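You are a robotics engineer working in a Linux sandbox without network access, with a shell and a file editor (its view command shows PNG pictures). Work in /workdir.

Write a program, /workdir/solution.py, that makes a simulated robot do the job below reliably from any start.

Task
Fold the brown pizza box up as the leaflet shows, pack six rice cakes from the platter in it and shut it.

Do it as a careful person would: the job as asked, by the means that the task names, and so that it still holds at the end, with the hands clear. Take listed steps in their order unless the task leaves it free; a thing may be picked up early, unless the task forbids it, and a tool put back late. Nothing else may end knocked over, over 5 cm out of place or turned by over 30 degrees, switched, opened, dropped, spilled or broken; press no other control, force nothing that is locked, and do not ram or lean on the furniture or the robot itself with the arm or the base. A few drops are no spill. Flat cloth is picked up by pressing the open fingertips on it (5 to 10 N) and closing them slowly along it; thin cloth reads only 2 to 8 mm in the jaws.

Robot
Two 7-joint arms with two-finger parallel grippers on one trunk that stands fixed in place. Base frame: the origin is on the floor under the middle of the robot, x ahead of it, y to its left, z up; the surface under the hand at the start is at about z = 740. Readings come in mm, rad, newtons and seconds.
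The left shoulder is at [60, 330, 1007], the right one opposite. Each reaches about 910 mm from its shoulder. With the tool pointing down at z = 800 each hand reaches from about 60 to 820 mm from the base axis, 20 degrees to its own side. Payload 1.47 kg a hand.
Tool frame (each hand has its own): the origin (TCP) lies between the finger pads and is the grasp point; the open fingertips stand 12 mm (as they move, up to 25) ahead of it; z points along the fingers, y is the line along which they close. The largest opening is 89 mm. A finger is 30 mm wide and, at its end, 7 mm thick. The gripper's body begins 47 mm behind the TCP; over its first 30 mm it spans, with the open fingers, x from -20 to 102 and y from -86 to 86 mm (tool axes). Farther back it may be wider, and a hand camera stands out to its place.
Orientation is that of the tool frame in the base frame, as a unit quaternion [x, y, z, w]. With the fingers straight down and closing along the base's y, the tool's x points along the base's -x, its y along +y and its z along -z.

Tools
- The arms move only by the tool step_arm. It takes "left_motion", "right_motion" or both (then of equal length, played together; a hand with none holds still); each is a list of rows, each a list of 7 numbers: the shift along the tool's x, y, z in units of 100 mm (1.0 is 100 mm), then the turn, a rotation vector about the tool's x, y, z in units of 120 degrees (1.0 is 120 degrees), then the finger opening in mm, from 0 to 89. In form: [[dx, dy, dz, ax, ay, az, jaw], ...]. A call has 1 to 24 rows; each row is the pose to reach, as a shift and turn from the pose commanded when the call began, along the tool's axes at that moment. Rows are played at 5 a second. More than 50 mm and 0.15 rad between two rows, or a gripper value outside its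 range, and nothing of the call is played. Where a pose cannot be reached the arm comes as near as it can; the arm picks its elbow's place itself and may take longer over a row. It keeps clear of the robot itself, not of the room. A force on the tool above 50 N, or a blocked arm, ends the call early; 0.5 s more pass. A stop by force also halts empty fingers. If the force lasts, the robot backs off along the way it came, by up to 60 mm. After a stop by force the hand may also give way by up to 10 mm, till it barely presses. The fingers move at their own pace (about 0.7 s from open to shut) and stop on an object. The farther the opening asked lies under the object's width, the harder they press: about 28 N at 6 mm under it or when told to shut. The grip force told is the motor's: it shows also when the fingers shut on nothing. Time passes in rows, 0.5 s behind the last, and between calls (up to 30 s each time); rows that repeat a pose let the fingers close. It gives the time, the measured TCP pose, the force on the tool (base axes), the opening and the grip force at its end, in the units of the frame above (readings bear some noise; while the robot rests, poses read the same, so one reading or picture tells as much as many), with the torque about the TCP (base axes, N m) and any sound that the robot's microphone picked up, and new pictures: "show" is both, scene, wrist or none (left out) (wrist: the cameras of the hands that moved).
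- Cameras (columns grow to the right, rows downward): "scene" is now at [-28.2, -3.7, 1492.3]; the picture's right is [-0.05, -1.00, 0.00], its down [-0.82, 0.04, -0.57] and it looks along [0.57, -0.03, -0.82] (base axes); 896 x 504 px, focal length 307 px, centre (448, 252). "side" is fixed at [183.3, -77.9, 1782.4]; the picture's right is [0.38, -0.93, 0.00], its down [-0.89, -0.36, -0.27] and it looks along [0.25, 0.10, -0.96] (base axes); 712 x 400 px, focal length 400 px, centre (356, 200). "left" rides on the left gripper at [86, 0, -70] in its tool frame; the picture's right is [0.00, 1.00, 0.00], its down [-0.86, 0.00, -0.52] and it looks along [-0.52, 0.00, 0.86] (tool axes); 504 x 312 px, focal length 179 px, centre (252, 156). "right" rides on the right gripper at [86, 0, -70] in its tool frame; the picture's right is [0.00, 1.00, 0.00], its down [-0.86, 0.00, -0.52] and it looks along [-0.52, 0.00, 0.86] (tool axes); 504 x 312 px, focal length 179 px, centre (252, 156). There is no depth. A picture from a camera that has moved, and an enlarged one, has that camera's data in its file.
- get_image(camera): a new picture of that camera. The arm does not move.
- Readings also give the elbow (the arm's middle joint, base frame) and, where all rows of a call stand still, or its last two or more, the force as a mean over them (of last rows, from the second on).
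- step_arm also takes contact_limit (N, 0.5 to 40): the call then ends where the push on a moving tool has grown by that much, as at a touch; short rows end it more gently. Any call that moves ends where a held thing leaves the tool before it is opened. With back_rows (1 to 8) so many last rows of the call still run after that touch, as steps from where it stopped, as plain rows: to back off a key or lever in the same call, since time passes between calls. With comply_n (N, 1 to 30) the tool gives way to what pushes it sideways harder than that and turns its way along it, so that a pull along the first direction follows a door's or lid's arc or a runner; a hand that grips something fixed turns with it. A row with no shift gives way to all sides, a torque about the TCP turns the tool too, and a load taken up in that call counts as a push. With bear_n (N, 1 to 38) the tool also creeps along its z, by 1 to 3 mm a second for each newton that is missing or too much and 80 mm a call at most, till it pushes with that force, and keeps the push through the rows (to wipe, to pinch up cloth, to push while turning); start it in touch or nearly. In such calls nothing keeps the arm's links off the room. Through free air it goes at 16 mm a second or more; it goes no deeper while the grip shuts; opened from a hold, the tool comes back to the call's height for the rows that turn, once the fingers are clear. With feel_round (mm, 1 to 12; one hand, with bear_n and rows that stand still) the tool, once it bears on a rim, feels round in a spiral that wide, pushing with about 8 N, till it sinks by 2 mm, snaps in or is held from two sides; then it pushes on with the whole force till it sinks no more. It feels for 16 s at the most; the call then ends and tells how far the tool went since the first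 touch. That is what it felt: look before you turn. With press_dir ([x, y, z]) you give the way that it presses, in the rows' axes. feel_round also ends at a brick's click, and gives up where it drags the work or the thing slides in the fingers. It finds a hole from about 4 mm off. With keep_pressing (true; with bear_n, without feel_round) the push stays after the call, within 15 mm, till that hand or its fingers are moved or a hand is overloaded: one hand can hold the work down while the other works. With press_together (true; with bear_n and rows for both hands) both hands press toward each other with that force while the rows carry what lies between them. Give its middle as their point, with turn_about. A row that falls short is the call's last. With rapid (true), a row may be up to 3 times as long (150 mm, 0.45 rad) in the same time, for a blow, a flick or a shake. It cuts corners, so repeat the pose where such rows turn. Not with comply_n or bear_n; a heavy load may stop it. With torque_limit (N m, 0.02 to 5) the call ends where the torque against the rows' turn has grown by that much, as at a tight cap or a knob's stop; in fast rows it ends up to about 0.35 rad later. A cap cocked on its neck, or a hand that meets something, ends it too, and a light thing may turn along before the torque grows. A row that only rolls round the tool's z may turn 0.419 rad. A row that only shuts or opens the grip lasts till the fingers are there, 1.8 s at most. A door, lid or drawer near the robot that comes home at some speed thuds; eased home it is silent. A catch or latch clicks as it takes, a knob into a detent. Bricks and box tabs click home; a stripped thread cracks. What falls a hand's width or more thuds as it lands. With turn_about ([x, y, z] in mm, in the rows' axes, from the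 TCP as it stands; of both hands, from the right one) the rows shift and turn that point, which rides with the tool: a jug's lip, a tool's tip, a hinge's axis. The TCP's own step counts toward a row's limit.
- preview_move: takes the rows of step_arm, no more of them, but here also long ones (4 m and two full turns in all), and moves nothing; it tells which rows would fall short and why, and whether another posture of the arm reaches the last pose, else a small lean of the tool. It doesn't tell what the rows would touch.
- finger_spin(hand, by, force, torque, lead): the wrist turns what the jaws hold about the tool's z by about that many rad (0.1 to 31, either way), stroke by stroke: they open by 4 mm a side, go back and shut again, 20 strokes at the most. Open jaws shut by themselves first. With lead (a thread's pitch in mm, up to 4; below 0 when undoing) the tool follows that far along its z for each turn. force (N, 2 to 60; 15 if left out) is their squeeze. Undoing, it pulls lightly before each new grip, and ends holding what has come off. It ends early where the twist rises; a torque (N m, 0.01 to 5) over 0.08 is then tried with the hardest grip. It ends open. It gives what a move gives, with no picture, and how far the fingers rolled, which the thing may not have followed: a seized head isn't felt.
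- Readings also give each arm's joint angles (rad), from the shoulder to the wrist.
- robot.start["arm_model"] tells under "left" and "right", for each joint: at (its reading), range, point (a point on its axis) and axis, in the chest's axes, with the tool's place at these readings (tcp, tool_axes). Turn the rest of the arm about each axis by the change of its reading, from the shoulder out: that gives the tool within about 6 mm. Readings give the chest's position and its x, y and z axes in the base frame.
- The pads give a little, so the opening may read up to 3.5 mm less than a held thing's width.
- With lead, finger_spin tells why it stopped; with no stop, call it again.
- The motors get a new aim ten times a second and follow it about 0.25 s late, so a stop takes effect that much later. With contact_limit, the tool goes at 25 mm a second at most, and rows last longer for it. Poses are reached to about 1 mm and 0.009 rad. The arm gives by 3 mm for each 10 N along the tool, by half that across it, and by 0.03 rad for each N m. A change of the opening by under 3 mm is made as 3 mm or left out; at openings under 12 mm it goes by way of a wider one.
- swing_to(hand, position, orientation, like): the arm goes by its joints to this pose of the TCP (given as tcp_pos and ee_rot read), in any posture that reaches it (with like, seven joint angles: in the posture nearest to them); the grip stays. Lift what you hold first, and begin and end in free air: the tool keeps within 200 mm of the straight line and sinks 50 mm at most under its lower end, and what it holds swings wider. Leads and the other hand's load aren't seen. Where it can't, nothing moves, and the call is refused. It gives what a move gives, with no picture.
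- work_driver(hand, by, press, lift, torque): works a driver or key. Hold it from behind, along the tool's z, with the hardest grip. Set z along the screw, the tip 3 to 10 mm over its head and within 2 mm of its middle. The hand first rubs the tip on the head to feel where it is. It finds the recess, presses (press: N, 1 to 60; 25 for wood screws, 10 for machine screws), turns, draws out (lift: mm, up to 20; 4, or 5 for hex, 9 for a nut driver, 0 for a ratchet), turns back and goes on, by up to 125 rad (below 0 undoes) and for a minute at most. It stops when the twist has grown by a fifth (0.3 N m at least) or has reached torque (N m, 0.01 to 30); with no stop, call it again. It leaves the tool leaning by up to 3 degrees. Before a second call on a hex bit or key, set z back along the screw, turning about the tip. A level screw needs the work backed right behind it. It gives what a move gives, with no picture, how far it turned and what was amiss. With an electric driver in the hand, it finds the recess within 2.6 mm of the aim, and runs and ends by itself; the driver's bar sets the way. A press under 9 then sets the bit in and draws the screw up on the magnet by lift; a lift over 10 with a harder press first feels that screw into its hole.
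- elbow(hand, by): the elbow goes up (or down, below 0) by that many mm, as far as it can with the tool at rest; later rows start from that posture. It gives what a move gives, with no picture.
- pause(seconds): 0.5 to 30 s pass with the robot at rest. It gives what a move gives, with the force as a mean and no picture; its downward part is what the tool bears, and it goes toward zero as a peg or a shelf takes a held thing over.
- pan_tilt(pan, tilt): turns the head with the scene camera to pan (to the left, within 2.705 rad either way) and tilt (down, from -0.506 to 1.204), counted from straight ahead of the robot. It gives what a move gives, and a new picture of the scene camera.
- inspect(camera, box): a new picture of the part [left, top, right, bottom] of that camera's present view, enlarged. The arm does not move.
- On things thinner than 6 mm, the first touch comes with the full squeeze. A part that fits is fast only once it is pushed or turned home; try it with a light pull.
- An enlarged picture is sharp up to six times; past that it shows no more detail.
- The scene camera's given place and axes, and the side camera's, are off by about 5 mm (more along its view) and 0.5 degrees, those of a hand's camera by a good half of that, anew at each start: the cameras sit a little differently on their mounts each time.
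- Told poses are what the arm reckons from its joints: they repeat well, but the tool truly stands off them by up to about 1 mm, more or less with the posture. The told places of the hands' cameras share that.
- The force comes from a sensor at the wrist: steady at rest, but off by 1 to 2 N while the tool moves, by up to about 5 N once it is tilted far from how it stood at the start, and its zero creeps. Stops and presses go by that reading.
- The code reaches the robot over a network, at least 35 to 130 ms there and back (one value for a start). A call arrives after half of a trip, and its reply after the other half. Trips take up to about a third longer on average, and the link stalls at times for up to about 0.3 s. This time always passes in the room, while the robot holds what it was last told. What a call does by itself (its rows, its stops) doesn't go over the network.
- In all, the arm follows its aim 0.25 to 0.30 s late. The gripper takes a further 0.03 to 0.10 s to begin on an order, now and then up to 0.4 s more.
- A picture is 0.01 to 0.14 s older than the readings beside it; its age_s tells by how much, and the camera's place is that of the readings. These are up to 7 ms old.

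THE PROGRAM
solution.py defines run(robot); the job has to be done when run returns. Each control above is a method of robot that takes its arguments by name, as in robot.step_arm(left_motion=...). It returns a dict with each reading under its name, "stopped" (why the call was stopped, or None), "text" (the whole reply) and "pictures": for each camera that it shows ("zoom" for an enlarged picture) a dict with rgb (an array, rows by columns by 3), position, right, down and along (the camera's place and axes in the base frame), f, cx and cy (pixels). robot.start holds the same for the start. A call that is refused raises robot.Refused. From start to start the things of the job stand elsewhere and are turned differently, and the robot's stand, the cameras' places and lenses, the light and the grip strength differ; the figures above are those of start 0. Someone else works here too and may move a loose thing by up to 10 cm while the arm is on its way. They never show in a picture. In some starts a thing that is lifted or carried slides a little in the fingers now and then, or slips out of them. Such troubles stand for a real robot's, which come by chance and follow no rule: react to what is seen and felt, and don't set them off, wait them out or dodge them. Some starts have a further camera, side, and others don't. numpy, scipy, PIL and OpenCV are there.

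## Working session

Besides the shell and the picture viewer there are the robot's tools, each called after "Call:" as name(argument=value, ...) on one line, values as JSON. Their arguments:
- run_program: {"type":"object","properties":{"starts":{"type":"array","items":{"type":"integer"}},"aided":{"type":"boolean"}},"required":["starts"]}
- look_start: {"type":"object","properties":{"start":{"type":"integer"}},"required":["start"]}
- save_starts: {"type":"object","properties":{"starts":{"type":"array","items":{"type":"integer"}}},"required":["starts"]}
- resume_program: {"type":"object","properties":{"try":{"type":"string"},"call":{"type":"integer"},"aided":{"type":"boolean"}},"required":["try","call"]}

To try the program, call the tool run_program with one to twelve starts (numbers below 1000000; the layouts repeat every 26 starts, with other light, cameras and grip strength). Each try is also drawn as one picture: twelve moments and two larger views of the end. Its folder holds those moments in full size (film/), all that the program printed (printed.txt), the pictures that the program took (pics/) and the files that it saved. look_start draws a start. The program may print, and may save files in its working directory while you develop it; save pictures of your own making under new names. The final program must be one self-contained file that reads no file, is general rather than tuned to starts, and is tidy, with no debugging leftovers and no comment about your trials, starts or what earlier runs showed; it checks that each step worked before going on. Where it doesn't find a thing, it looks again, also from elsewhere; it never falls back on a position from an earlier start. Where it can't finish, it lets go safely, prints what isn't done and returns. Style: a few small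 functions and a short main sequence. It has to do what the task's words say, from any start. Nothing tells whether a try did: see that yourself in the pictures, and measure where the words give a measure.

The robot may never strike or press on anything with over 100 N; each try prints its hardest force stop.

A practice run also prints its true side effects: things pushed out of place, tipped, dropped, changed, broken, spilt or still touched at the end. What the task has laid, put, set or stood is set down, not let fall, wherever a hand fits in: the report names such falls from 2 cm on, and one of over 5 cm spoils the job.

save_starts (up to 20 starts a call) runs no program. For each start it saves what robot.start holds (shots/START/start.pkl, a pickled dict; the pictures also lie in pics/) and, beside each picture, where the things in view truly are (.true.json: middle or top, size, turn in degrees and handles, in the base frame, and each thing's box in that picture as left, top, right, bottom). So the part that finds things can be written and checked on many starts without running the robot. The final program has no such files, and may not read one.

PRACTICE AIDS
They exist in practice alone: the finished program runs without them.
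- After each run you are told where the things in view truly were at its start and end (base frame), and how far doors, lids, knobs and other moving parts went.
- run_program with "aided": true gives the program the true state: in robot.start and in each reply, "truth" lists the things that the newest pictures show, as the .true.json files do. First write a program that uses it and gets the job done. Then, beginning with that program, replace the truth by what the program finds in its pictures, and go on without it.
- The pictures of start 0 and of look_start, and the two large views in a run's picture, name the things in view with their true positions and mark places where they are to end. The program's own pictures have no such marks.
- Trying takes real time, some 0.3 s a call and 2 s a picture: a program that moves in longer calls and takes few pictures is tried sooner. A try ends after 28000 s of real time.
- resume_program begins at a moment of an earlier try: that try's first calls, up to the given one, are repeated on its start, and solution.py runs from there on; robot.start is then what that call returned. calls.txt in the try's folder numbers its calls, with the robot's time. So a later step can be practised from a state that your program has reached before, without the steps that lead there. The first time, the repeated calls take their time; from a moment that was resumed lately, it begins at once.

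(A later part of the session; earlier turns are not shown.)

View /workdir/dev/pack_480.png

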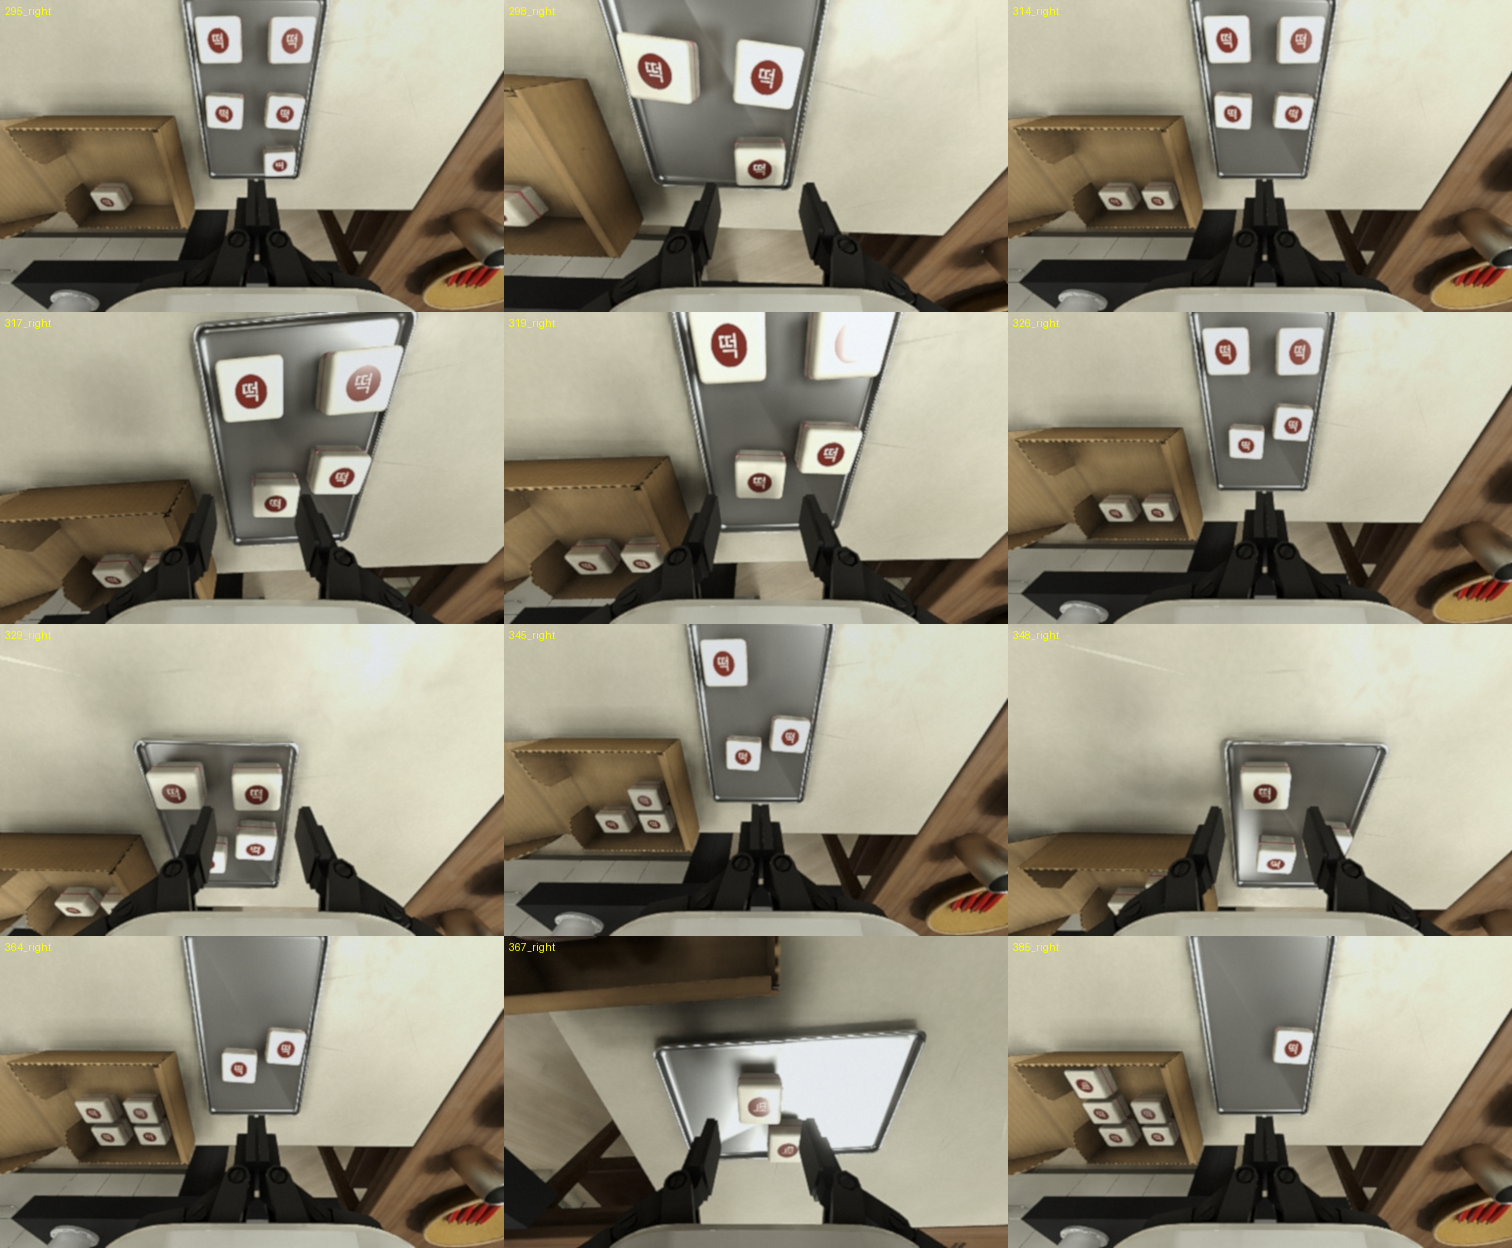

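Call:
run_program(starts=[492,493,494,495,496,497,498,499,500,501,502,503])

```text
start 492: the program ran to its end; ended at 723 s after 449 calls; force stops 0; side effects: none; picture: runs/051_start492/film.png
truly, at the start (base frame, mm): brown pizza box middle [500.0, 66.0, 741.0], turned 0.0 degrees; rice cake middle [425.0, -292.0, 758.0], turned -87.0 degrees; brown pizza box inside top [500.0, 68.0, 743.0], turned 0.0 degrees; rice cake middle [500.0, -218.0, 758.0], turned -94.0 degrees; rice cake middle [575.0, -292.0, 758.0], turned -89.0 degrees; rice cake middle [425.0, -218.0, 758.0], turned -87.0 degrees; rice cake middle [500.0, -292.0, 758.0], turned -94.0 degrees; rice cake middle [575.0, -218.0, 758.0], turned -89.0 degrees; brown pizza box left side middle [388.0, 66.0, 741.0], turned to 0.0 degrees (shut 90.0, open 0.0); brown pizza box left back ear middle [389.0, 183.0, 741.0], turned to 0.0 degrees (shut 90.0, open 0.0); platter middle [500.0, -255.0, 746.0], turned -90.0 degrees; brown pizza box left front ear middle [388.0, -51.0, 741.0], turned to -0.0 degrees (shut 90.0, open 0.0); brown pizza box back wall middle [500.0, 183.0, 741.0], turned to -0.0 degrees (shut 90.0, open 0.0); brown pizza box front wall middle [500.0, -50.0, 741.0], turned to -0.0 degrees (shut 90.0, open 0.0); brown pizza box wall top middle [500.0, -79.0, 741.0], turned to -0.0 degrees (shut 90.0, open 0.0); brown pizza box inner wall middle [500.0, -107.0, 741.0], turned to 0.0 degrees (shut 90.0, open 0.0)
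truly, at the end (base frame, mm): brown pizza box middle [402.0, -29.0, 741.0], turned 0.0 degrees; rice cake middle [355.0, 10.0, 757.0], turned -90.0 degrees; brown pizza box inside top [402.0, -27.0, 743.0], turned 0.0 degrees; rice cake middle [354.0, -59.0, 757.0], turned -90.0 degrees; rice cake middle [401.0, 11.0, 757.0], turned -90.0 degrees; rice cake middle [402.0, -59.0, 757.0], turned -90.0 degrees; rice cake middle [452.0, 10.0, 757.0], turned -90.0 degrees; rice cake middle [452.0, -58.0, 757.0], turned -90.0 degrees; brown pizza box wall top middle [402.0, -118.0, 792.0], turned to 87.1 degrees (shut 90.0, open 0.0); brown pizza box lid flap middle [402.0, -111.0, 771.0], turned to 88.7 degrees (shut 90.0, open 0.0); brown pizza box front wall middle [402.0, -121.0, 767.0], turned to 89.5 degrees (shut 90.0, open 0.0); brown pizza box inner wall middle [402.0, -114.0, 767.0], turned to 93.4 degrees (shut 90.0, open 0.0); brown pizza box right front ear middle [460.0, -117.0, 767.0], turned to 89.6 degrees (shut 90.0, open 0.0); brown pizza box left front ear middle [345.0, -118.0, 767.0], turned to 89.6 degrees (shut 90.0, open 0.0); brown pizza box lid middle [402.0, -24.0, 791.0], turned to 90.1 degrees (shut 90.0, open 0.0); brown pizza box right lid wing middle [483.0, -27.0, 772.0], turned to 92.5 degrees (shut 90.0, open 0.0)
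truly, parts that move: brown pizza box left side turns from 90 (shut) to 0 (open) degrees: 0 at the start, 0 to 147 on the way, 88.8 at the end; brown pizza box left back ear turns from 90 (shut) to 0 (open) degrees: 0 at the start, -28.8 to 171.3 on the way, 89.3 at the end; brown pizza box left front ear turns from 90 (shut) to 0 (open) degrees: -0 at the start, -28.8 to 169.8 on the way, 89.6 at the end; brown pizza box back wall turns from 90 (shut) to 0 (open) degrees: -0 at the start, -0.1 to 90.5 on the way, 89.9 at the end; brown pizza box front wall turns from 90 (shut) to 0 (open) degrees: -0 at the start, -0 to 90.7 on the way, 89.5 at the end; brown pizza box wall top turns from 90 (shut) to 0 (open) degrees: -0 at the start, -0 to 98 on the way, 87.1 at the end; brown pizza box inner wall turns from 90 (shut) to 0 (open) degrees: 0 at the start, 0 to 108.1 on the way, 93.4 at the end; brown pizza box lid turns from 90 (shut) to 0 (open) degrees: 0 at the start, -1.7 to 90.1 on the way, 90.1 at the end

start 493: the program ran to its end; ended at 686 s after 433 calls; force stops 0; side effects: none; picture: runs/051_start493/film.png
truly, at the start (base frame, mm): brown pizza box middle [600.0, 66.0, 741.0], turned 0.0 degrees; rice cake middle [675.0, -218.0, 758.0], turned -89.0 degrees; brown pizza box inside top [600.0, 68.0, 743.0], turned 0.0 degrees; rice cake middle [600.0, -218.0, 758.0], turned -94.0 degrees; rice cake middle [525.0, -292.0, 758.0], turned -87.0 degrees; rice cake middle [600.0, -292.0, 758.0], turned -94.0 degrees; rice cake middle [675.0, -292.0, 758.0], turned -89.0 degrees; rice cake middle [525.0, -218.0, 758.0], turned -87.0 degrees; brown pizza box left side middle [488.0, 66.0, 741.0], turned to 0.0 degrees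 (shut 90.0, open 0.0); brown pizza box left back ear middle [489.0, 183.0, 741.0], turned to 0.0 degrees (shut 90.0, open 0.0); brown pizza box back wall middle [600.0, 183.0, 741.0], turned to -0.0 degrees (shut 90.0, open 0.0); brown pizza box left front ear middle [488.0, -51.0, 741.0], turned to -0.0 degrees (shut 90.0, open 0.0); brown pizza box front wall middle [600.0, -50.0, 741.0], turned to -0.0 degrees (shut 90.0, open 0.0); brown pizza box wall top middle [600.0, -79.0, 741.0], turned to -0.0 degrees (shut 90.0, open 0.0); brown pizza box right side middle [712.0, 66.0, 741.0], turned to 0.0 degrees (shut 90.0, open 0.0); brown pizza box inner wall middle [600.0, -107.0, 741.0], turned to 0.0 degrees (shut 90.0, open 0.0)
truly, at the end (base frame, mm): brown pizza box middle [503.0, -34.0, 741.0], turned 0.0 degrees; rice cake middle [454.0, 3.0, 757.0], turned -90.0 degrees; brown pizza box inside top [503.0, -33.0, 743.0], turned 0.0 degrees; rice cake middle [453.0, -66.0, 757.0], turned -90.0 degrees; rice cake middle [503.0, 3.0, 757.0], turned -90.0 degrees; rice cake middle [503.0, -67.0, 757.0], turned -90.0 degrees; rice cake middle [551.0, 3.0, 757.0], turned -90.0 degrees; rice cake middle [551.0, -67.0, 757.0], turned -90.0 degrees; brown pizza box wall top middle [503.0, -123.0, 792.0], turned to 83.9 degrees (shut 90.0, open 0.0); brown pizza box lid flap middle [503.0, -115.0, 771.0], turned to 85.9 degrees (shut 90.0, open 0.0); brown pizza box front wall middle [503.0, -126.0, 767.0], turned to 89.5 degrees (shut 90.0, open 0.0); brown pizza box inner wall middle [503.0, -120.0, 768.0], turned to 96.6 degrees (shut 90.0, open 0.0); brown pizza box right front ear middle [560.0, -123.0, 767.0], turned to 89.6 degrees (shut 90.0, open 0.0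); brown pizza box left front ear middle [445.0, -123.0, 767.0], turned to 89.6 degrees (shut 90.0, open 0.0); brown pizza box lid middle [503.0, -27.0, 792.0], turned to 92.4 degrees (shut 90.0, open 0.0); brown pizza box right lid wing middle [584.0, -31.0, 772.0], turned to 91.2 degrees (shut 90.0, open 0.0)
truly, parts that move: brown pizza box left side turns from 90 (shut) to 0 (open) degrees: 0 at the start, 0 to 147.5 on the way, 88.9 at the end; brown pizza box left back ear turns from 90 (shut) to 0 (open) degrees: 0 at the start, -31 to 170.8 on the way, 89.2 at the end; brown pizza box back wall turns from 90 (shut) to 0 (open) degrees: -0 at the start, -0.1 to 90.5 on the way, 87.5 at the end; brown pizza box left front ear turns from 90 (shut) to 0 (open) degrees: -0 at the start, -31.1 to 171.6 on the way, 89.6 at the end; brown pizza box front wall turns from 90 (shut) to 0 (open) degrees: -0 at the start, -0 to 90.6 on the way, 89.5 at the end; brown pizza box wall top turns from 90 (shut) to 0 (open) degrees: -0 at the start, -0 to 98.4 on the way, 83.9 at the end; brown pizza box right side turns from 90 (shut) to 0 (open) degrees: 0 at the start, 0 to 146.6 on the way, 88.9 at the end; brown pizza box inner wall turns from 90 (shut) to 0 (open) degrees: 0 at the start, 0 to 106.9 on the way, 96.6 at the end

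start 494: the program ran to its end; ended at 719 s after 445 calls; force stops 0; side effects: none; picture: runs/051_start494/film.png
truly, at the start (base frame, mm): brown pizza box middle [463.0, 117.0, 741.0], turned 0.0 degrees; rice cake middle [500.0, -242.0, 758.0], turned -94.0 degrees; brown pizza box inside top [463.0, 118.0, 743.0], turned 0.0 degrees; rice cake middle [500.0, -168.0, 758.0], turned -94.0 degrees; rice cake middle [575.0, -168.0, 758.0], turned -89.0 degrees; rice cake middle [425.0, -242.0, 758.0], turned -87.0 degrees; rice cake middle [575.0, -242.0, 758.0], turned -89.0 degrees; rice cake middle [425.0, -168.0, 758.0], turned -87.0 degrees; brown pizza box left front ear middle [352.0, -1.0, 741.0], turned to -0.0 degrees (shut 90.0, open 0.0); brown pizza box front wall middle [463.0, 0.0, 741.0], turned to -0.0 degrees (shut 90.0, open 0.0); brown pizza box wall top middle [463.0, -29.0, 741.0], turned to -0.0 degrees (shut 90.0, open 0.0); brown pizza box left side middle [352.0, 117.0, 741.0], turned to 0.0 degrees (shut 90.0, open 0.0); brown pizza box inner wall middle [463.0, -56.0, 741.0], turned to 0.0 degrees (shut 90.0, open 0.0); platter middle [500.0, -205.0, 746.0], turned -90.0 degrees; brown pizza box right front ear middle [575.0, -1.0, 741.0], turned to -0.0 degrees (shut 90.0, open 0.0); brown pizza box right side middle [575.0, 117.0, 741.0], turned to 0.0 degrees (shut 90.0, open 0.0)
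truly, at the end (base frame, mm): brown pizza box middle [402.0, -6.0, 741.0], turned 0.0 degrees; rice cake middle [352.0, 32.0, 757.0], turned -90.0 degrees; brown pizza box inside top [402.0, -4.0, 743.0], turned 0.0 degrees; rice cake middle [354.0, -37.0, 757.0], turned -90.0 degrees; rice cake middle [402.0, 32.0, 757.0], turned -90.0 degrees; rice cake middle [403.0, -37.0, 757.0], turned -90.0 degrees; rice cake middle [451.0, 32.0, 757.0], turned -90.0 degrees; rice cake middle [452.0, -37.0, 757.0], turned -90.0 degrees; brown pizza box wall top middle [401.0, -94.0, 792.0], turned to 87.9 degrees (shut 90.0, open 0.0); brown pizza box lid flap middle [401.0, -87.0, 771.0], turned to 88.6 degrees (shut 90.0, open 0.0); brown pizza box front wall middle [401.0, -98.0, 767.0], turned to 89.5 degrees (shut 90.0, open 0.0); brown pizza box inner wall middle [401.0, -91.0, 767.0], turned to 92.6 degrees (shut 90.0, open 0.0); brown pizza box right front ear middle [459.0, -94.0, 767.0], turned to 89.6 degrees (shut 90.0, open 0.0); brown pizza box left front ear middle [344.0, -94.0, 767.0], turned to 89.6 degrees (shut 90.0, open 0.0); brown pizza box lid middle [402.0, -1.0, 791.0], turned to 90.2 degrees (shut 90.0, open 0.0); brown pizza box right lid wing middle [482.0, -4.0, 772.0], turned to 93.9 degrees (shut 90.0, open 0.0)
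truly, parts that move: brown pizza box left front ear turns from 90 (shut) to 0 (open) degrees: -0 at the start, -28 to 168.2 on the way, 89.6 at the end; brown pizza box front wall turns from 90 (shut) to 0 (open) degrees: -0 at the start, -0 to 90.7 on the way, 89.5 at the end; brown pizza box wall top turns from 90 (shut) to 0 (open) degrees: -0 at the start, -0 to 98.2 on the way, 87.9 at the end; brown pizza box left side turns from 90 (shut) to 0 (open) degrees: 0 at the start, 0 to 146.8 on the way, 88.9 at the end; brown pizza box inner wall turns from 90 (shut) to 0 (open) degrees: 0 at the start, 0 to 107.5 on the way, 92.6 at the end; brown pizza box right front ear turns from 90 (shut) to 0 (open) degrees: -0 at the start, -27.9 to 170.7 on the way, 89.6 at the end; brown pizza box right side turns from 90 (shut) to 0 (open) degrees: 0 at the start, 0 to 146.8 on the way, 88.9 at the end; brown pizza box lid turns from 90 (shut) to 0 (open) degrees: 0 at the start, -1.6 to 90.2 on the way, 90.2 at the end

start 495: the program ran to its end; ended at 674 s after 402 calls; force stops 0; side effects: none; picture: runs/051_start495/film.png
truly, at the start (base frame, mm): brown pizza box middle [600.0, 116.0, 741.0], turned 0.0 degrees; rice cake middle [600.0, -168.0, 758.0], turned -94.0 degrees; brown pizza box inside top [600.0, 118.0, 743.0], turned 0.0 degrees; rice cake middle [525.0, -168.0, 758.0], turned -87.0 degrees; rice cake middle [675.0, -168.0, 758.0], turned -89.0 degrees; rice cake middle [675.0, -242.0, 758.0], turned -89.0 degrees; rice cake middle [525.0, -242.0, 758.0], turned -87.0 degrees; rice cake middle [600.0, -242.0, 758.0], turned -94.0 degrees; brown pizza box left side middle [488.0, 116.0, 741.0], turned to 0.0 degrees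 (shut 90.0, open 0.0); brown pizza box left front ear middle [488.0, -1.0, 741.0], turned to -0.0 degrees (shut 90.0, open 0.0); brown pizza box left back ear middle [489.0, 233.0, 741.0], turned to 0.0 degrees (shut 90.0, open 0.0); brown pizza box front wall middle [600.0, 0.0, 741.0], turned to -0.0 degrees (shut 90.0, open 0.0); brown pizza box back wall middle [600.0, 233.0, 741.0], turned to -0.0 degrees (shut 90.0, open 0.0); brown pizza box wall top middle [600.0, -29.0, 741.0], turned to -0.0 degrees (shut 90.0, open 0.0); brown pizza box inner wall middle [600.0, -57.0, 741.0], turned to 0.0 degrees (shut 90.0, open 0.0); platter middle [600.0, -205.0, 746.0], turned -90.0 degrees
truly, at the end (base frame, mm): brown pizza box middle [502.0, -7.0, 741.0], turned 0.0 degrees; rice cake middle [452.0, 31.0, 757.0], turned -89.0 degrees; brown pizza box inside top [502.0, -5.0, 743.0], turned 0.0 degrees; rice cake middle [452.0, -38.0, 757.0], turned -90.0 degrees; rice cake middle [500.0, 32.0, 757.0], turned -90.0 degrees; rice cake middle [502.0, -37.0, 757.0], turned -90.0 degrees; rice cake middle [550.0, 33.0, 757.0], turned -89.0 degrees; rice cake middle [551.0, -37.0, 757.0], turned -90.0 degrees; brown pizza box wall top middle [502.0, -95.0, 792.0], turned to 86.0 degrees (shut 90.0, open 0.0); brown pizza box lid flap middle [502.0, -88.0, 771.0], turned to 86.8 degrees (shut 90.0, open 0.0); brown pizza box front wall middle [502.0, -98.0, 767.0], turned to 89.5 degrees (shut 90.0, open 0.0); brown pizza box inner wall middle [502.0, -92.0, 767.0], turned to 94.5 degrees (shut 90.0, open 0.0); brown pizza box right front ear middle [559.0, -95.0, 767.0], turned to 89.6 degrees (shut 90.0, open 0.0); brown pizza box left front ear middle [444.0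, -95.0, 767.0], turned to 89.6 degrees (shut 90.0, open 0.0); brown pizza box lid middle [502.0, 0.0, 792.0], turned to 91.6 degrees (shut 90.0, open 0.0); brown pizza box right lid wing middle [582.0, -3.0, 772.0], turned to 93.6 degrees (shut 90.0, open 0.0)
truly, parts that move: brown pizza box left side turns from 90 (shut) to 0 (open) degrees: 0 at the start, 0 to 146.7 on the way, 88.9 at the end; brown pizza box left front ear turns from 90 (shut) to 0 (open) degrees: -0 at the start, -27.9 to 169.4 on the way, 89.6 at the end; brown pizza box left back ear turns from 90 (shut) to 0 (open) degrees: 0 at the start, -27.9 to 170.8 on the way, 89.4 at the end; brown pizza box front wall turns from 90 (shut) to 0 (open) degrees: -0 at the start, -0 to 90.6 on the way, 89.5 at the end; brown pizza box back wall turns from 90 (shut) to 0 (open) degrees: -0 at the start, -0.2 to 90.5 on the way, 88.3 at the end; brown pizza box wall top turns from 90 (shut) to 0 (open) degrees: -0 at the start, -0 to 98.1 on the way, 86 at the end; brown pizza box inner wall turns from 90 (shut) to 0 (open) degrees: 0 at the start, 0 to 107.3 on the way, 94.5 at the end; brown pizza box lid turns from 90 (shut) to 0 (open) degrees: 0 at the start, -1.6 to 91.6 on the way, 91.6 at the end

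start 496: the program ran to its end; ended at 659 s after 415 calls; force stops 0; side effects: none; picture: runs/051_start496/film.png
truly, at the start (base frame, mm): brown pizza box middle [650.0, 116.0, 741.0], turned 0.0 degrees; rice cake middle [650.0, -168.0, 758.0], turned -94.0 degrees; brown pizza box inside top [650.0, 118.0, 743.0], turned 0.0 degrees; rice cake middle [725.0, -168.0, 758.0], turned -89.0 degrees; rice cake middle [575.0, -168.0, 758.0], turned -87.0 degrees; rice cake middle [575.0, -242.0, 758.0], turned -87.0 degrees; rice cake middle [650.0, -242.0, 758.0], turned -94.0 degrees; rice cake middle [725.0, -242.0, 758.0], turned -89.0 degrees; brown pizza box left side middle [538.0, 116.0, 741.0], turned to 0.0 degrees (shut 90.0, open 0.0); brown pizza box left back ear middle [539.0, 233.0, 741.0], turned to 0.0 degrees (shut 90.0, open 0.0); brown pizza box left front ear middle [538.0, -1.0, 741.0], turned to -0.0 degrees (shut 90.0, open 0.0); brown pizza box back wall middle [650.0, 233.0, 741.0], turned to -0.0 degrees (shut 90.0, open 0.0); brown pizza box front wall middle [650.0, 0.0, 741.0], turned to -0.0 degrees (shut 90.0, open 0.0); brown pizza box left lid wing middle [548.0, 348.0, 741.0], turned to 0.0 degrees (shut 90.0, open 0.0); brown pizza box wall top middle [650.0, -29.0, 741.0], turned to -0.0 degrees (shut 90.0, open 0.0); brown pizza box inner wall middle [650.0, -57.0, 741.0], turned to 0.0 degrees (shut 90.0, open 0.0)
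truly, at the end (base frame, mm): brown pizza box middle [551.0, -4.0, 741.0], turned 0.0 degrees; rice cake middle [500.0, 35.0, 757.0], turned -89.0 degrees; brown pizza box inside top [551.0, -3.0, 743.0], turned 0.0 degrees; rice cake middle [550.0, 36.0, 757.0], turned -90.0 degrees; rice cake middle [500.0, -34.0, 757.0], turned -90.0 degrees; rice cake middle [549.0, -33.0, 757.0], turned -90.0 degrees; rice cake middle [599.0, 37.0, 757.0], turned -90.0 degrees; rice cake middle [599.0, -33.0, 757.0], turned -90.0 degrees; brown pizza box wall top middle [551.0, -93.0, 792.0], turned to 84.1 degrees (shut 90.0, open 0.0); brown pizza box lid flap middle [551.0, -85.0, 771.0], turned to 85.9 degrees (shut 90.0, open 0.0); brown pizza box front wall middle [551.0, -96.0, 767.0], turned to 89.5 degrees (shut 90.0, open 0.0); brown pizza box inner wall middle [551.0, -89.0, 768.0], turned to 96.4 degrees (shut 90.0, open 0.0); brown pizza box right front ear middle [609.0, -92.0, 767.0], turned to 89.6 degrees (shut 90.0, open 0.0); brown pizza box left front ear middle [494.0, -93.0, 767.0], turned to 89.6 degrees (shut 90.0, open 0.0); brown pizza box lid middle [551.0, 3.0, 792.0], turned to 92.4 degrees (shut 90.0, open 0.0); brown pizza box right lid wing middle [632.0, 0.0, 772.0], turned to 92.7 degrees (shut 90.0, open 0.0)
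truly, parts that move: brown pizza box left side turns from 90 (shut) to 0 (open) degrees: 0 at the start, 0 to 145.4 on the way, 88.8 at the end; brown pizza box left back ear turns from 90 (shut) to 0 (open) degrees: 0 at the start, -25.6 to 172 on the way, 95.2 at the end; brown pizza box left front ear turns from 90 (shut) to 0 (open) degrees: -0 at the start, -25.6 to 170.9 on the way, 89.6 at the end; brown pizza box back wall turns from 90 (shut) to 0 (open) degrees: -0 at the start, -0.1 to 90.5 on the way, 87.5 at the end; brown pizza box front wall turns from 90 (shut) to 0 (open) degrees: -0 at the start, -0 to 90.7 on the way, 89.5 at the end; brown pizza box left lid wing turns from 90 (shut) to 0 (open) degrees: 0 at the start, 0 to 172 on the way, 94.2 at the end; brown pizza box wall top turns from 90 (shut) to 0 (open) degrees: -0 at the start, -0 to 98.1 on the way, 84.1 at the end; brown pizza box inner wall turns from 90 (shut) to 0 (open) degrees: 0 at the start, 0 to 106.8 on the way, 96.4 at the end

start 497: the program ran to its end; ended at 648 s after 406 calls; force stops 0; side effects: none; picture: runs/051_start497/film.png
truly, at the start (base frame, mm): brown pizza box middle [600.0, 116.0, 741.0], turned 0.0 degrees; rice cake middle [675.0, -168.0, 758.0], turned -89.0 degrees; brown pizza box inside top [600.0, 118.0, 743.0], turned 0.0 degrees; rice cake middle [525.0, -242.0, 758.0], turned -87.0 degrees; rice cake middle [525.0, -168.0, 758.0], turned -87.0 degrees; rice cake middle [600.0, -242.0, 758.0], turned -94.0 degrees; rice cake middle [600.0, -168.0, 758.0], turned -94.0 degrees; rice cake middle [675.0, -242.0, 758.0], turned -89.0 degrees; brown pizza box left side middle [488.0, 116.0, 741.0], turned to 0.0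 degrees (shut 90.0, open 0.0); platter middle [600.0, -205.0, 746.0], turned -90.0 degrees; brown pizza box left back ear middle [489.0, 233.0, 741.0], turned to 0.0 degrees (shut 90.0, open 0.0); brown pizza box left front ear middle [488.0, -1.0, 741.0], turned to -0.0 degrees (shut 90.0, open 0.0); brown pizza box back wall middle [600.0, 233.0, 741.0], turned to -0.0 degrees (shut 90.0, open 0.0); brown pizza box front wall middle [600.0, 0.0, 741.0], turned to -0.0 degrees (shut 90.0, open 0.0); brown pizza box left lid wing middle [498.0, 348.0, 741.0], turned to 0.0 degrees (shut 90.0, open 0.0); brown pizza box inner wall middle [600.0, -57.0, 741.0], turned to 0.0 degrees (shut 90.0, open 0.0)
truly, at the end (base frame, mm): brown pizza box middle [501.0, -5.0, 741.0], turned 0.0 degrees; rice cake middle [452.0, 33.0, 757.0], turned -89.0 degrees; brown pizza box inside top [501.0, -3.0, 743.0], turned 0.0 degrees; rice cake middle [452.0, -35.0, 757.0], turned -89.0 degrees; rice cake middle [502.0, 35.0, 757.0], turned -89.0 degrees; rice cake middle [502.0, -34.0, 757.0], turned -90.0 degrees; rice cake middle [550.0, 35.0, 757.0], turned -89.0 degrees; rice cake middle [550.0, -35.0, 757.0], turned -89.0 degrees; brown pizza box wall top middle [501.0, -93.0, 792.0], turned to 86.2 degrees (shut 90.0, open 0.0); brown pizza box lid flap middle [501.0, -86.0, 771.0], turned to 85.8 degrees (shut 90.0, open 0.0); brown pizza box front wall middle [501.0, -97.0, 767.0], turned to 89.5 degrees (shut 90.0, open 0.0); brown pizza box inner wall middle [501.0, -90.0, 767.0], turned to 94.3 degrees (shut 90.0, open 0.0); brown pizza box right front ear middle [559.0, -93.0, 767.0], turned to 89.6 degrees (shut 90.0, open 0.0); brown pizza box left front ear middle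 [443.0, -94.0, 767.0], turned to 89.6 degrees (shut 90.0, open 0.0); brown pizza box lid middle [500.0, 2.0, 792.0], turned to 92.5 degrees (shut 90.0, open 0.0); brown pizza box right lid wing middle [582.0, -1.0, 772.0], turned to 91.1 degrees (shut 90.0, open 0.0)
truly, parts that move: brown pizza box left side turns from 90 (shut) to 0 (open) degrees: 0 at the start, 0 to 145.6 on the way, 88.9 at the end; brown pizza box left back ear turns from 90 (shut) to 0 (open) degrees: 0 at the start, -26.2 to 172 on the way, 89.5 at the end; brown pizza box left front ear turns from 90 (shut) to 0 (open) degrees: -0 at the start, -26.2 to 170.1 on the way, 89.6 at the end; brown pizza box back wall turns from 90 (shut) to 0 (open) degrees: -0 at the start, -0 to 90.5 on the way, 87.5 at the end; brown pizza box front wall turns from 90 (shut) to 0 (open) degrees: -0 at the start, -0 to 90.7 on the way, 89.5 at the end; brown pizza box left lid wing turns from 90 (shut) to 0 (open) degrees: 0 at the start, 0 to 167.6 on the way, 92 at the end; brown pizza box inner wall turns from 90 (shut) to 0 (open) degrees: 0 at the start, 0 to 106.4 on the way, 94.3 at the end; brown pizza box lid turns from 90 (shut) to 0 (open) degrees: 0 at the start, -1.7 to 92.5 on the way, 92.5 at the end

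start 498: the program ran to its end; ended at 653 s after 413 calls; force stops 0; side effects: none; picture: runs/051_start498/film.png
truly, at the start (base frame, mm): brown pizza box middle [600.0, 116.0, 741.0], turned 0.0 degrees; rice cake middle [675.0, -242.0, 758.0], turned -89.0 degrees; brown pizza box inside top [600.0, 118.0, 743.0], turned 0.0 degrees; rice cake middle [600.0, -168.0, 758.0], turned -94.0 degrees; rice cake middle [525.0, -242.0, 758.0], turned -87.0 degrees; rice cake middle [675.0, -168.0, 758.0], turned -89.0 degrees; rice cake middle [525.0, -168.0, 758.0], turned -87.0 degrees; rice cake middle [600.0, -242.0, 758.0], turned -94.0 degrees; platter middle [600.0, -205.0, 746.0], turned -90.0 degrees; brown pizza box left side middle [488.0, 116.0, 741.0], turned to 0.0 degrees (shut 90.0, open 0.0); brown pizza box inner wall middle [600.0, -57.0, 741.0], turned to 0.0 degrees (shut 90.0, open 0.0); brown pizza box left front ear middle [488.0, -1.0, 741.0], turned to -0.0 degrees (shut 90.0, open 0.0); brown pizza box wall top middle [600.0, -29.0, 741.0], turned to -0.0 degrees (shut 90.0, open 0.0); brown pizza box left back ear middle [489.0, 233.0, 741.0], turned to 0.0 degrees (shut 90.0, open 0.0); brown pizza box front wall middle [600.0, 0.0, 741.0], turned to -0.0 degrees (shut 90.0, open 0.0); brown pizza box back wall middle [600.0, 233.0, 741.0], turned to -0.0 degrees (shut 90.0, open 0.0)
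truly, at the end (base frame, mm): brown pizza box middle [501.0, -12.0, 741.0], turned 0.0 degrees; rice cake middle [550.0, -45.0, 757.0], turned -90.0 degrees; brown pizza box inside top [501.0, -10.0, 743.0], turned 0.0 degrees; rice cake middle [452.0, -44.0, 757.0], turned -90.0 degrees; rice cake middle [452.0, 25.0, 757.0], turned -90.0 degrees; rice cake middle [501.0, 26.0, 757.0], turned -90.0 degrees; rice cake middle [503.0, -44.0, 757.0], turned -90.0 degrees; rice cake middle [554.0, 25.0, 757.0], turned -180.0 degrees; brown pizza box wall top middle [501.0, -100.0, 792.0], turned to 85.0 degrees (shut 90.0, open 0.0); brown pizza box lid flap middle [501.0, -93.0, 771.0], turned to 85.9 degrees (shut 90.0, open 0.0); brown pizza box front wall middle [501.0, -104.0, 767.0], turned to 89.5 degrees (shut 90.0, open 0.0); brown pizza box inner wall middle [501.0, -97.0, 767.0], turned to 95.4 degrees (shut 90.0, open 0.0); brown pizza box right front ear middle [559.0, -100.0, 767.0], turned to 89.6 degrees (shut 90.0, open 0.0); brown pizza box left front ear middle [444.0, -100.0, 767.0], turned to 89.6 degrees (shut 90.0, open 0.0); brown pizza box lid middle [501.0, -5.0, 792.0], turned to 92.4 degrees (shut 90.0, open 0.0); brown pizza box right lid wing middle [583.0, -8.0, 772.0], turned to 92.0 degrees (shut 90.0, open 0.0)
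truly, parts that move: brown pizza box left side turns from 90 (shut) to 0 (open) degrees: 0 at the start, 0 to 146.1 on the way, 88.9 at the end; brown pizza box inner wall turns from 90 (shut) to 0 (open) degrees: 0 at the start, 0 to 107.5 on the way, 95.4 at the end; brown pizza box left front ear turns from 90 (shut) to 0 (open) degrees: -0 at the start, -27.8 to 170.3 on the way, 89.6 at the end; brown pizza box wall top turns from 90 (shut) to 0 (open) degrees: -0 at the start, -0 to 98.1 on the way, 85 at the end; brown pizza box left back ear turns from 90 (shut) to 0 (open) degrees: 0 at the start, -27.7 to 172 on the way, 89.4 at the end; brown pizza box front wall turns from 90 (shut) to 0 (open) degrees: -0 at the start, -0 to 90.7 on the way, 89.5 at the end; brown pizza box back wall turns from 90 (shut) to 0 (open) degrees: -0 at the start, -0.1 to 90.5 on the way, 87.5 at the end; brown pizza box lid turns from 90 (shut) to 0 (open) degrees: 0 at the start, -1.9 to 92.4 on the way, 92.4 at the end

start 499: the program ran to its end; ended at 676 s after 404 calls; force stops 0; side effects: none; picture: runs/051_start499/film.png
truly, at the start (base frame, mm): brown pizza box middle [600.0, 116.0, 741.0], turned 0.0 degrees; rice cake middle [600.0, -168.0, 758.0], turned -94.0 degrees; brown pizza box inside top [600.0, 118.0, 743.0], turned 0.0 degrees; rice cake middle [675.0, -168.0, 758.0], turned -89.0 degrees; rice cake middle [525.0, -168.0, 758.0], turned -87.0 degrees; rice cake middle [600.0, -242.0, 758.0], turned -94.0 degrees; rice cake middle [675.0, -242.0, 758.0], turned -89.0 degrees; rice cake middle [525.0, -242.0, 758.0], turned -87.0 degrees; brown pizza box left back ear middle [489.0, 233.0, 741.0], turned to 0.0 degrees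 (shut 90.0, open 0.0); brown pizza box left side middle [488.0, 116.0, 741.0], turned to 0.0 degrees (shut 90.0, open 0.0); brown pizza box back wall middle [600.0, 233.0, 741.0], turned to -0.0 degrees (shut 90.0, open 0.0); brown pizza box left lid wing middle [498.0, 348.0, 741.0], turned to 0.0 degrees (shut 90.0, open 0.0); brown pizza box lid middle [600.0, 345.0, 741.0], turned to 0.0 degrees (shut 90.0, open 0.0); brown pizza box right back ear middle [711.0, 233.0, 741.0], turned to 0.0 degrees (shut 90.0, open 0.0); brown pizza box right side middle [712.0, 116.0, 741.0], turned to 0.0 degrees (shut 90.0, open 0.0); brown pizza box left front ear middle [488.0, -1.0, 741.0], turned to -0.0 degrees (shut 90.0, open 0.0)
truly, at the end (base frame, mm): brown pizza box middle [502.0, -10.0, 741.0], turned 0.0 degrees; rice cake middle [452.0, 28.0, 757.0], turned -90.0 degrees; brown pizza box inside top [502.0, -8.0, 743.0], turned 0.0 degrees; rice cake middle [451.0, -41.0, 757.0], turned -90.0 degrees; rice cake middle [501.0, 28.0, 757.0], turned -90.0 degrees; rice cake middle [501.0, -42.0, 757.0], turned -90.0 degrees; rice cake middle [550.0, 28.0, 757.0], turned -90.0 degrees; rice cake middle [549.0, -41.0, 757.0], turned -89.0 degrees; brown pizza box wall top middle [502.0, -98.0, 792.0], turned to 83.4 degrees (shut 90.0, open 0.0); brown pizza box lid flap middle [502.0, -91.0, 771.0], turned to 86.3 degrees (shut 90.0, open 0.0); brown pizza box front wall middle [502.0, -102.0, 767.0], turned to 89.5 degrees (shut 90.0, open 0.0); brown pizza box inner wall middle [502.0, -95.0, 768.0], turned to 97.1 degrees (shut 90.0, open 0.0); brown pizza box right front ear middle [560.0, -98.0, 767.0], turned to 89.6 degrees (shut 90.0, open 0.0); brown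 pizza box left front ear middle [445.0, -99.0, 767.0], turned to 89.6 degrees (shut 90.0, open 0.0); brown pizza box lid middle [502.0, -3.0, 792.0], turned to 92.0 degrees (shut 90.0, open 0.0); brown pizza box right lid wing middle [583.0, -6.0, 772.0], turned to 92.7 degrees (shut 90.0, open 0.0)
truly, parts that move: brown pizza box left back ear turns from 90 (shut) to 0 (open) degrees: 0 at the start, -27.9 to 169.9 on the way, 89.1 at the end; brown pizza box left side turns from 90 (shut) to 0 (open) degrees: 0 at the start, 0 to 146.7 on the way, 88.8 at the end; brown pizza box back wall turns from 90 (shut) to 0 (open) degrees: -0 at the start, -0.1 to 90.5 on the way, 87.8 at the end; brown pizza box left lid wing turns from 90 (shut) to 0 (open) degrees: 0 at the start, 0 to 172 on the way, 95.1 at the end; brown pizza box lid turns from 90 (shut) to 0 (open) degrees: 0 at the start, -1.5 to 92 on the way, 92 at the end; brown pizza box right back ear turns from 90 (shut) to 0 (open) degrees: 0 at the start, -27.9 to 171.9 on the way, 92.8 at the end; brown pizza box right side turns from 90 (shut) to 0 (open) degrees: 0 at the start, 0 to 146.6 on the way, 88.8 at the end; brown pizza box left front ear turns from 90 (shut) to 0 (open) degrees: -0 at the start, -27.9 to 168.9 on the way, 89.6 at the end

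start 500: the program ran to its end; ended at 654 s after 403 calls; force stops 0; side effects: none; picture: runs/051_start500/film.png
truly, at the start (base frame, mm): brown pizza box middle [600.0, 116.0, 741.0], turned 0.0 degrees; rice cake middle [675.0, -242.0, 758.0], turned -89.0 degrees; brown pizza box inside top [600.0, 118.0, 743.0], turned 0.0 degrees; rice cake middle [600.0, -168.0, 758.0], turned -94.0 degrees; rice cake middle [675.0, -168.0, 758.0], turned -89.0 degrees; rice cake middle [525.0, -168.0, 758.0], turned -87.0 degrees; rice cake middle [525.0, -242.0, 758.0], turned -87.0 degrees; rice cake middle [600.0, -242.0, 758.0], turned -94.0 degrees; brown pizza box left side middle [488.0, 116.0, 741.0], turned to 0.0 degrees (shut 90.0, open 0.0); brown pizza box left front ear middle [488.0, -1.0, 741.0], turned to -0.0 degrees (shut 90.0, open 0.0); brown pizza box left back ear middle [489.0, 233.0, 741.0], turned to 0.0 degrees (shut 90.0, open 0.0); platter middle [600.0, -205.0, 746.0], turned -90.0 degrees; brown pizza box front wall middle [600.0, 0.0, 741.0], turned to -0.0 degrees (shut 90.0, open 0.0); brown pizza box back wall middle [600.0, 233.0, 741.0], turned to -0.0 degrees (shut 90.0, open 0.0); brown pizza box wall top middle [600.0, -29.0, 741.0], turned to -0.0 degrees (shut 90.0, open 0.0); brown pizza box inner wall middle [600.0, -57.0, 741.0], turned to 0.0 degrees (shut 90.0, open 0.0)
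truly, at the end (base frame, mm): brown pizza box middle [502.0, -7.0, 741.0], turned 0.0 degrees; rice cake middle [453.0, 31.0, 757.0], turned -89.0 degrees; brown pizza box inside top [502.0, -5.0, 743.0], turned 0.0 degrees; rice cake middle [454.0, -38.0, 757.0], turned -89.0 degrees; rice cake middle [503.0, 32.0, 757.0], turned -89.0 degrees; rice cake middle [504.0, -38.0, 757.0], turned -90.0 degrees; rice cake middle [552.0, 33.0, 757.0], turned -89.0 degrees; rice cake middle [551.0, -37.0, 757.0], turned -89.0 degrees; brown pizza box wall top middle [502.0, -95.0, 792.0], turned to 85.2 degrees (shut 90.0, open 0.0); brown pizza box lid flap middle [502.0, -87.0, 771.0], turned to 85.9 degrees (shut 90.0, open 0.0); brown pizza box front wall middle [502.0, -98.0, 767.0], turned to 89.5 degrees (shut 90.0, open 0.0); brown pizza box inner wall middle [502.0, -92.0, 767.0], turned to 95.3 degrees (shut 90.0, open 0.0); brown pizza box right front ear middle [560.0, -95.0, 767.0], turned to 89.6 degrees (shut 90.0, open 0.0); brown pizza box left front ear middle [445.0, -95.0, 767.0], turned to 89.6 degrees (shut 90.0, open 0.0); brown pizza box lid middle [502.0, 1.0, 792.0], turned to 92.4 degrees (shut 90.0, open 0.0); brown pizza box right lid wing middle [583.0, -2.0, 772.0], turned to 92.6 degrees (shut 90.0, open 0.0)
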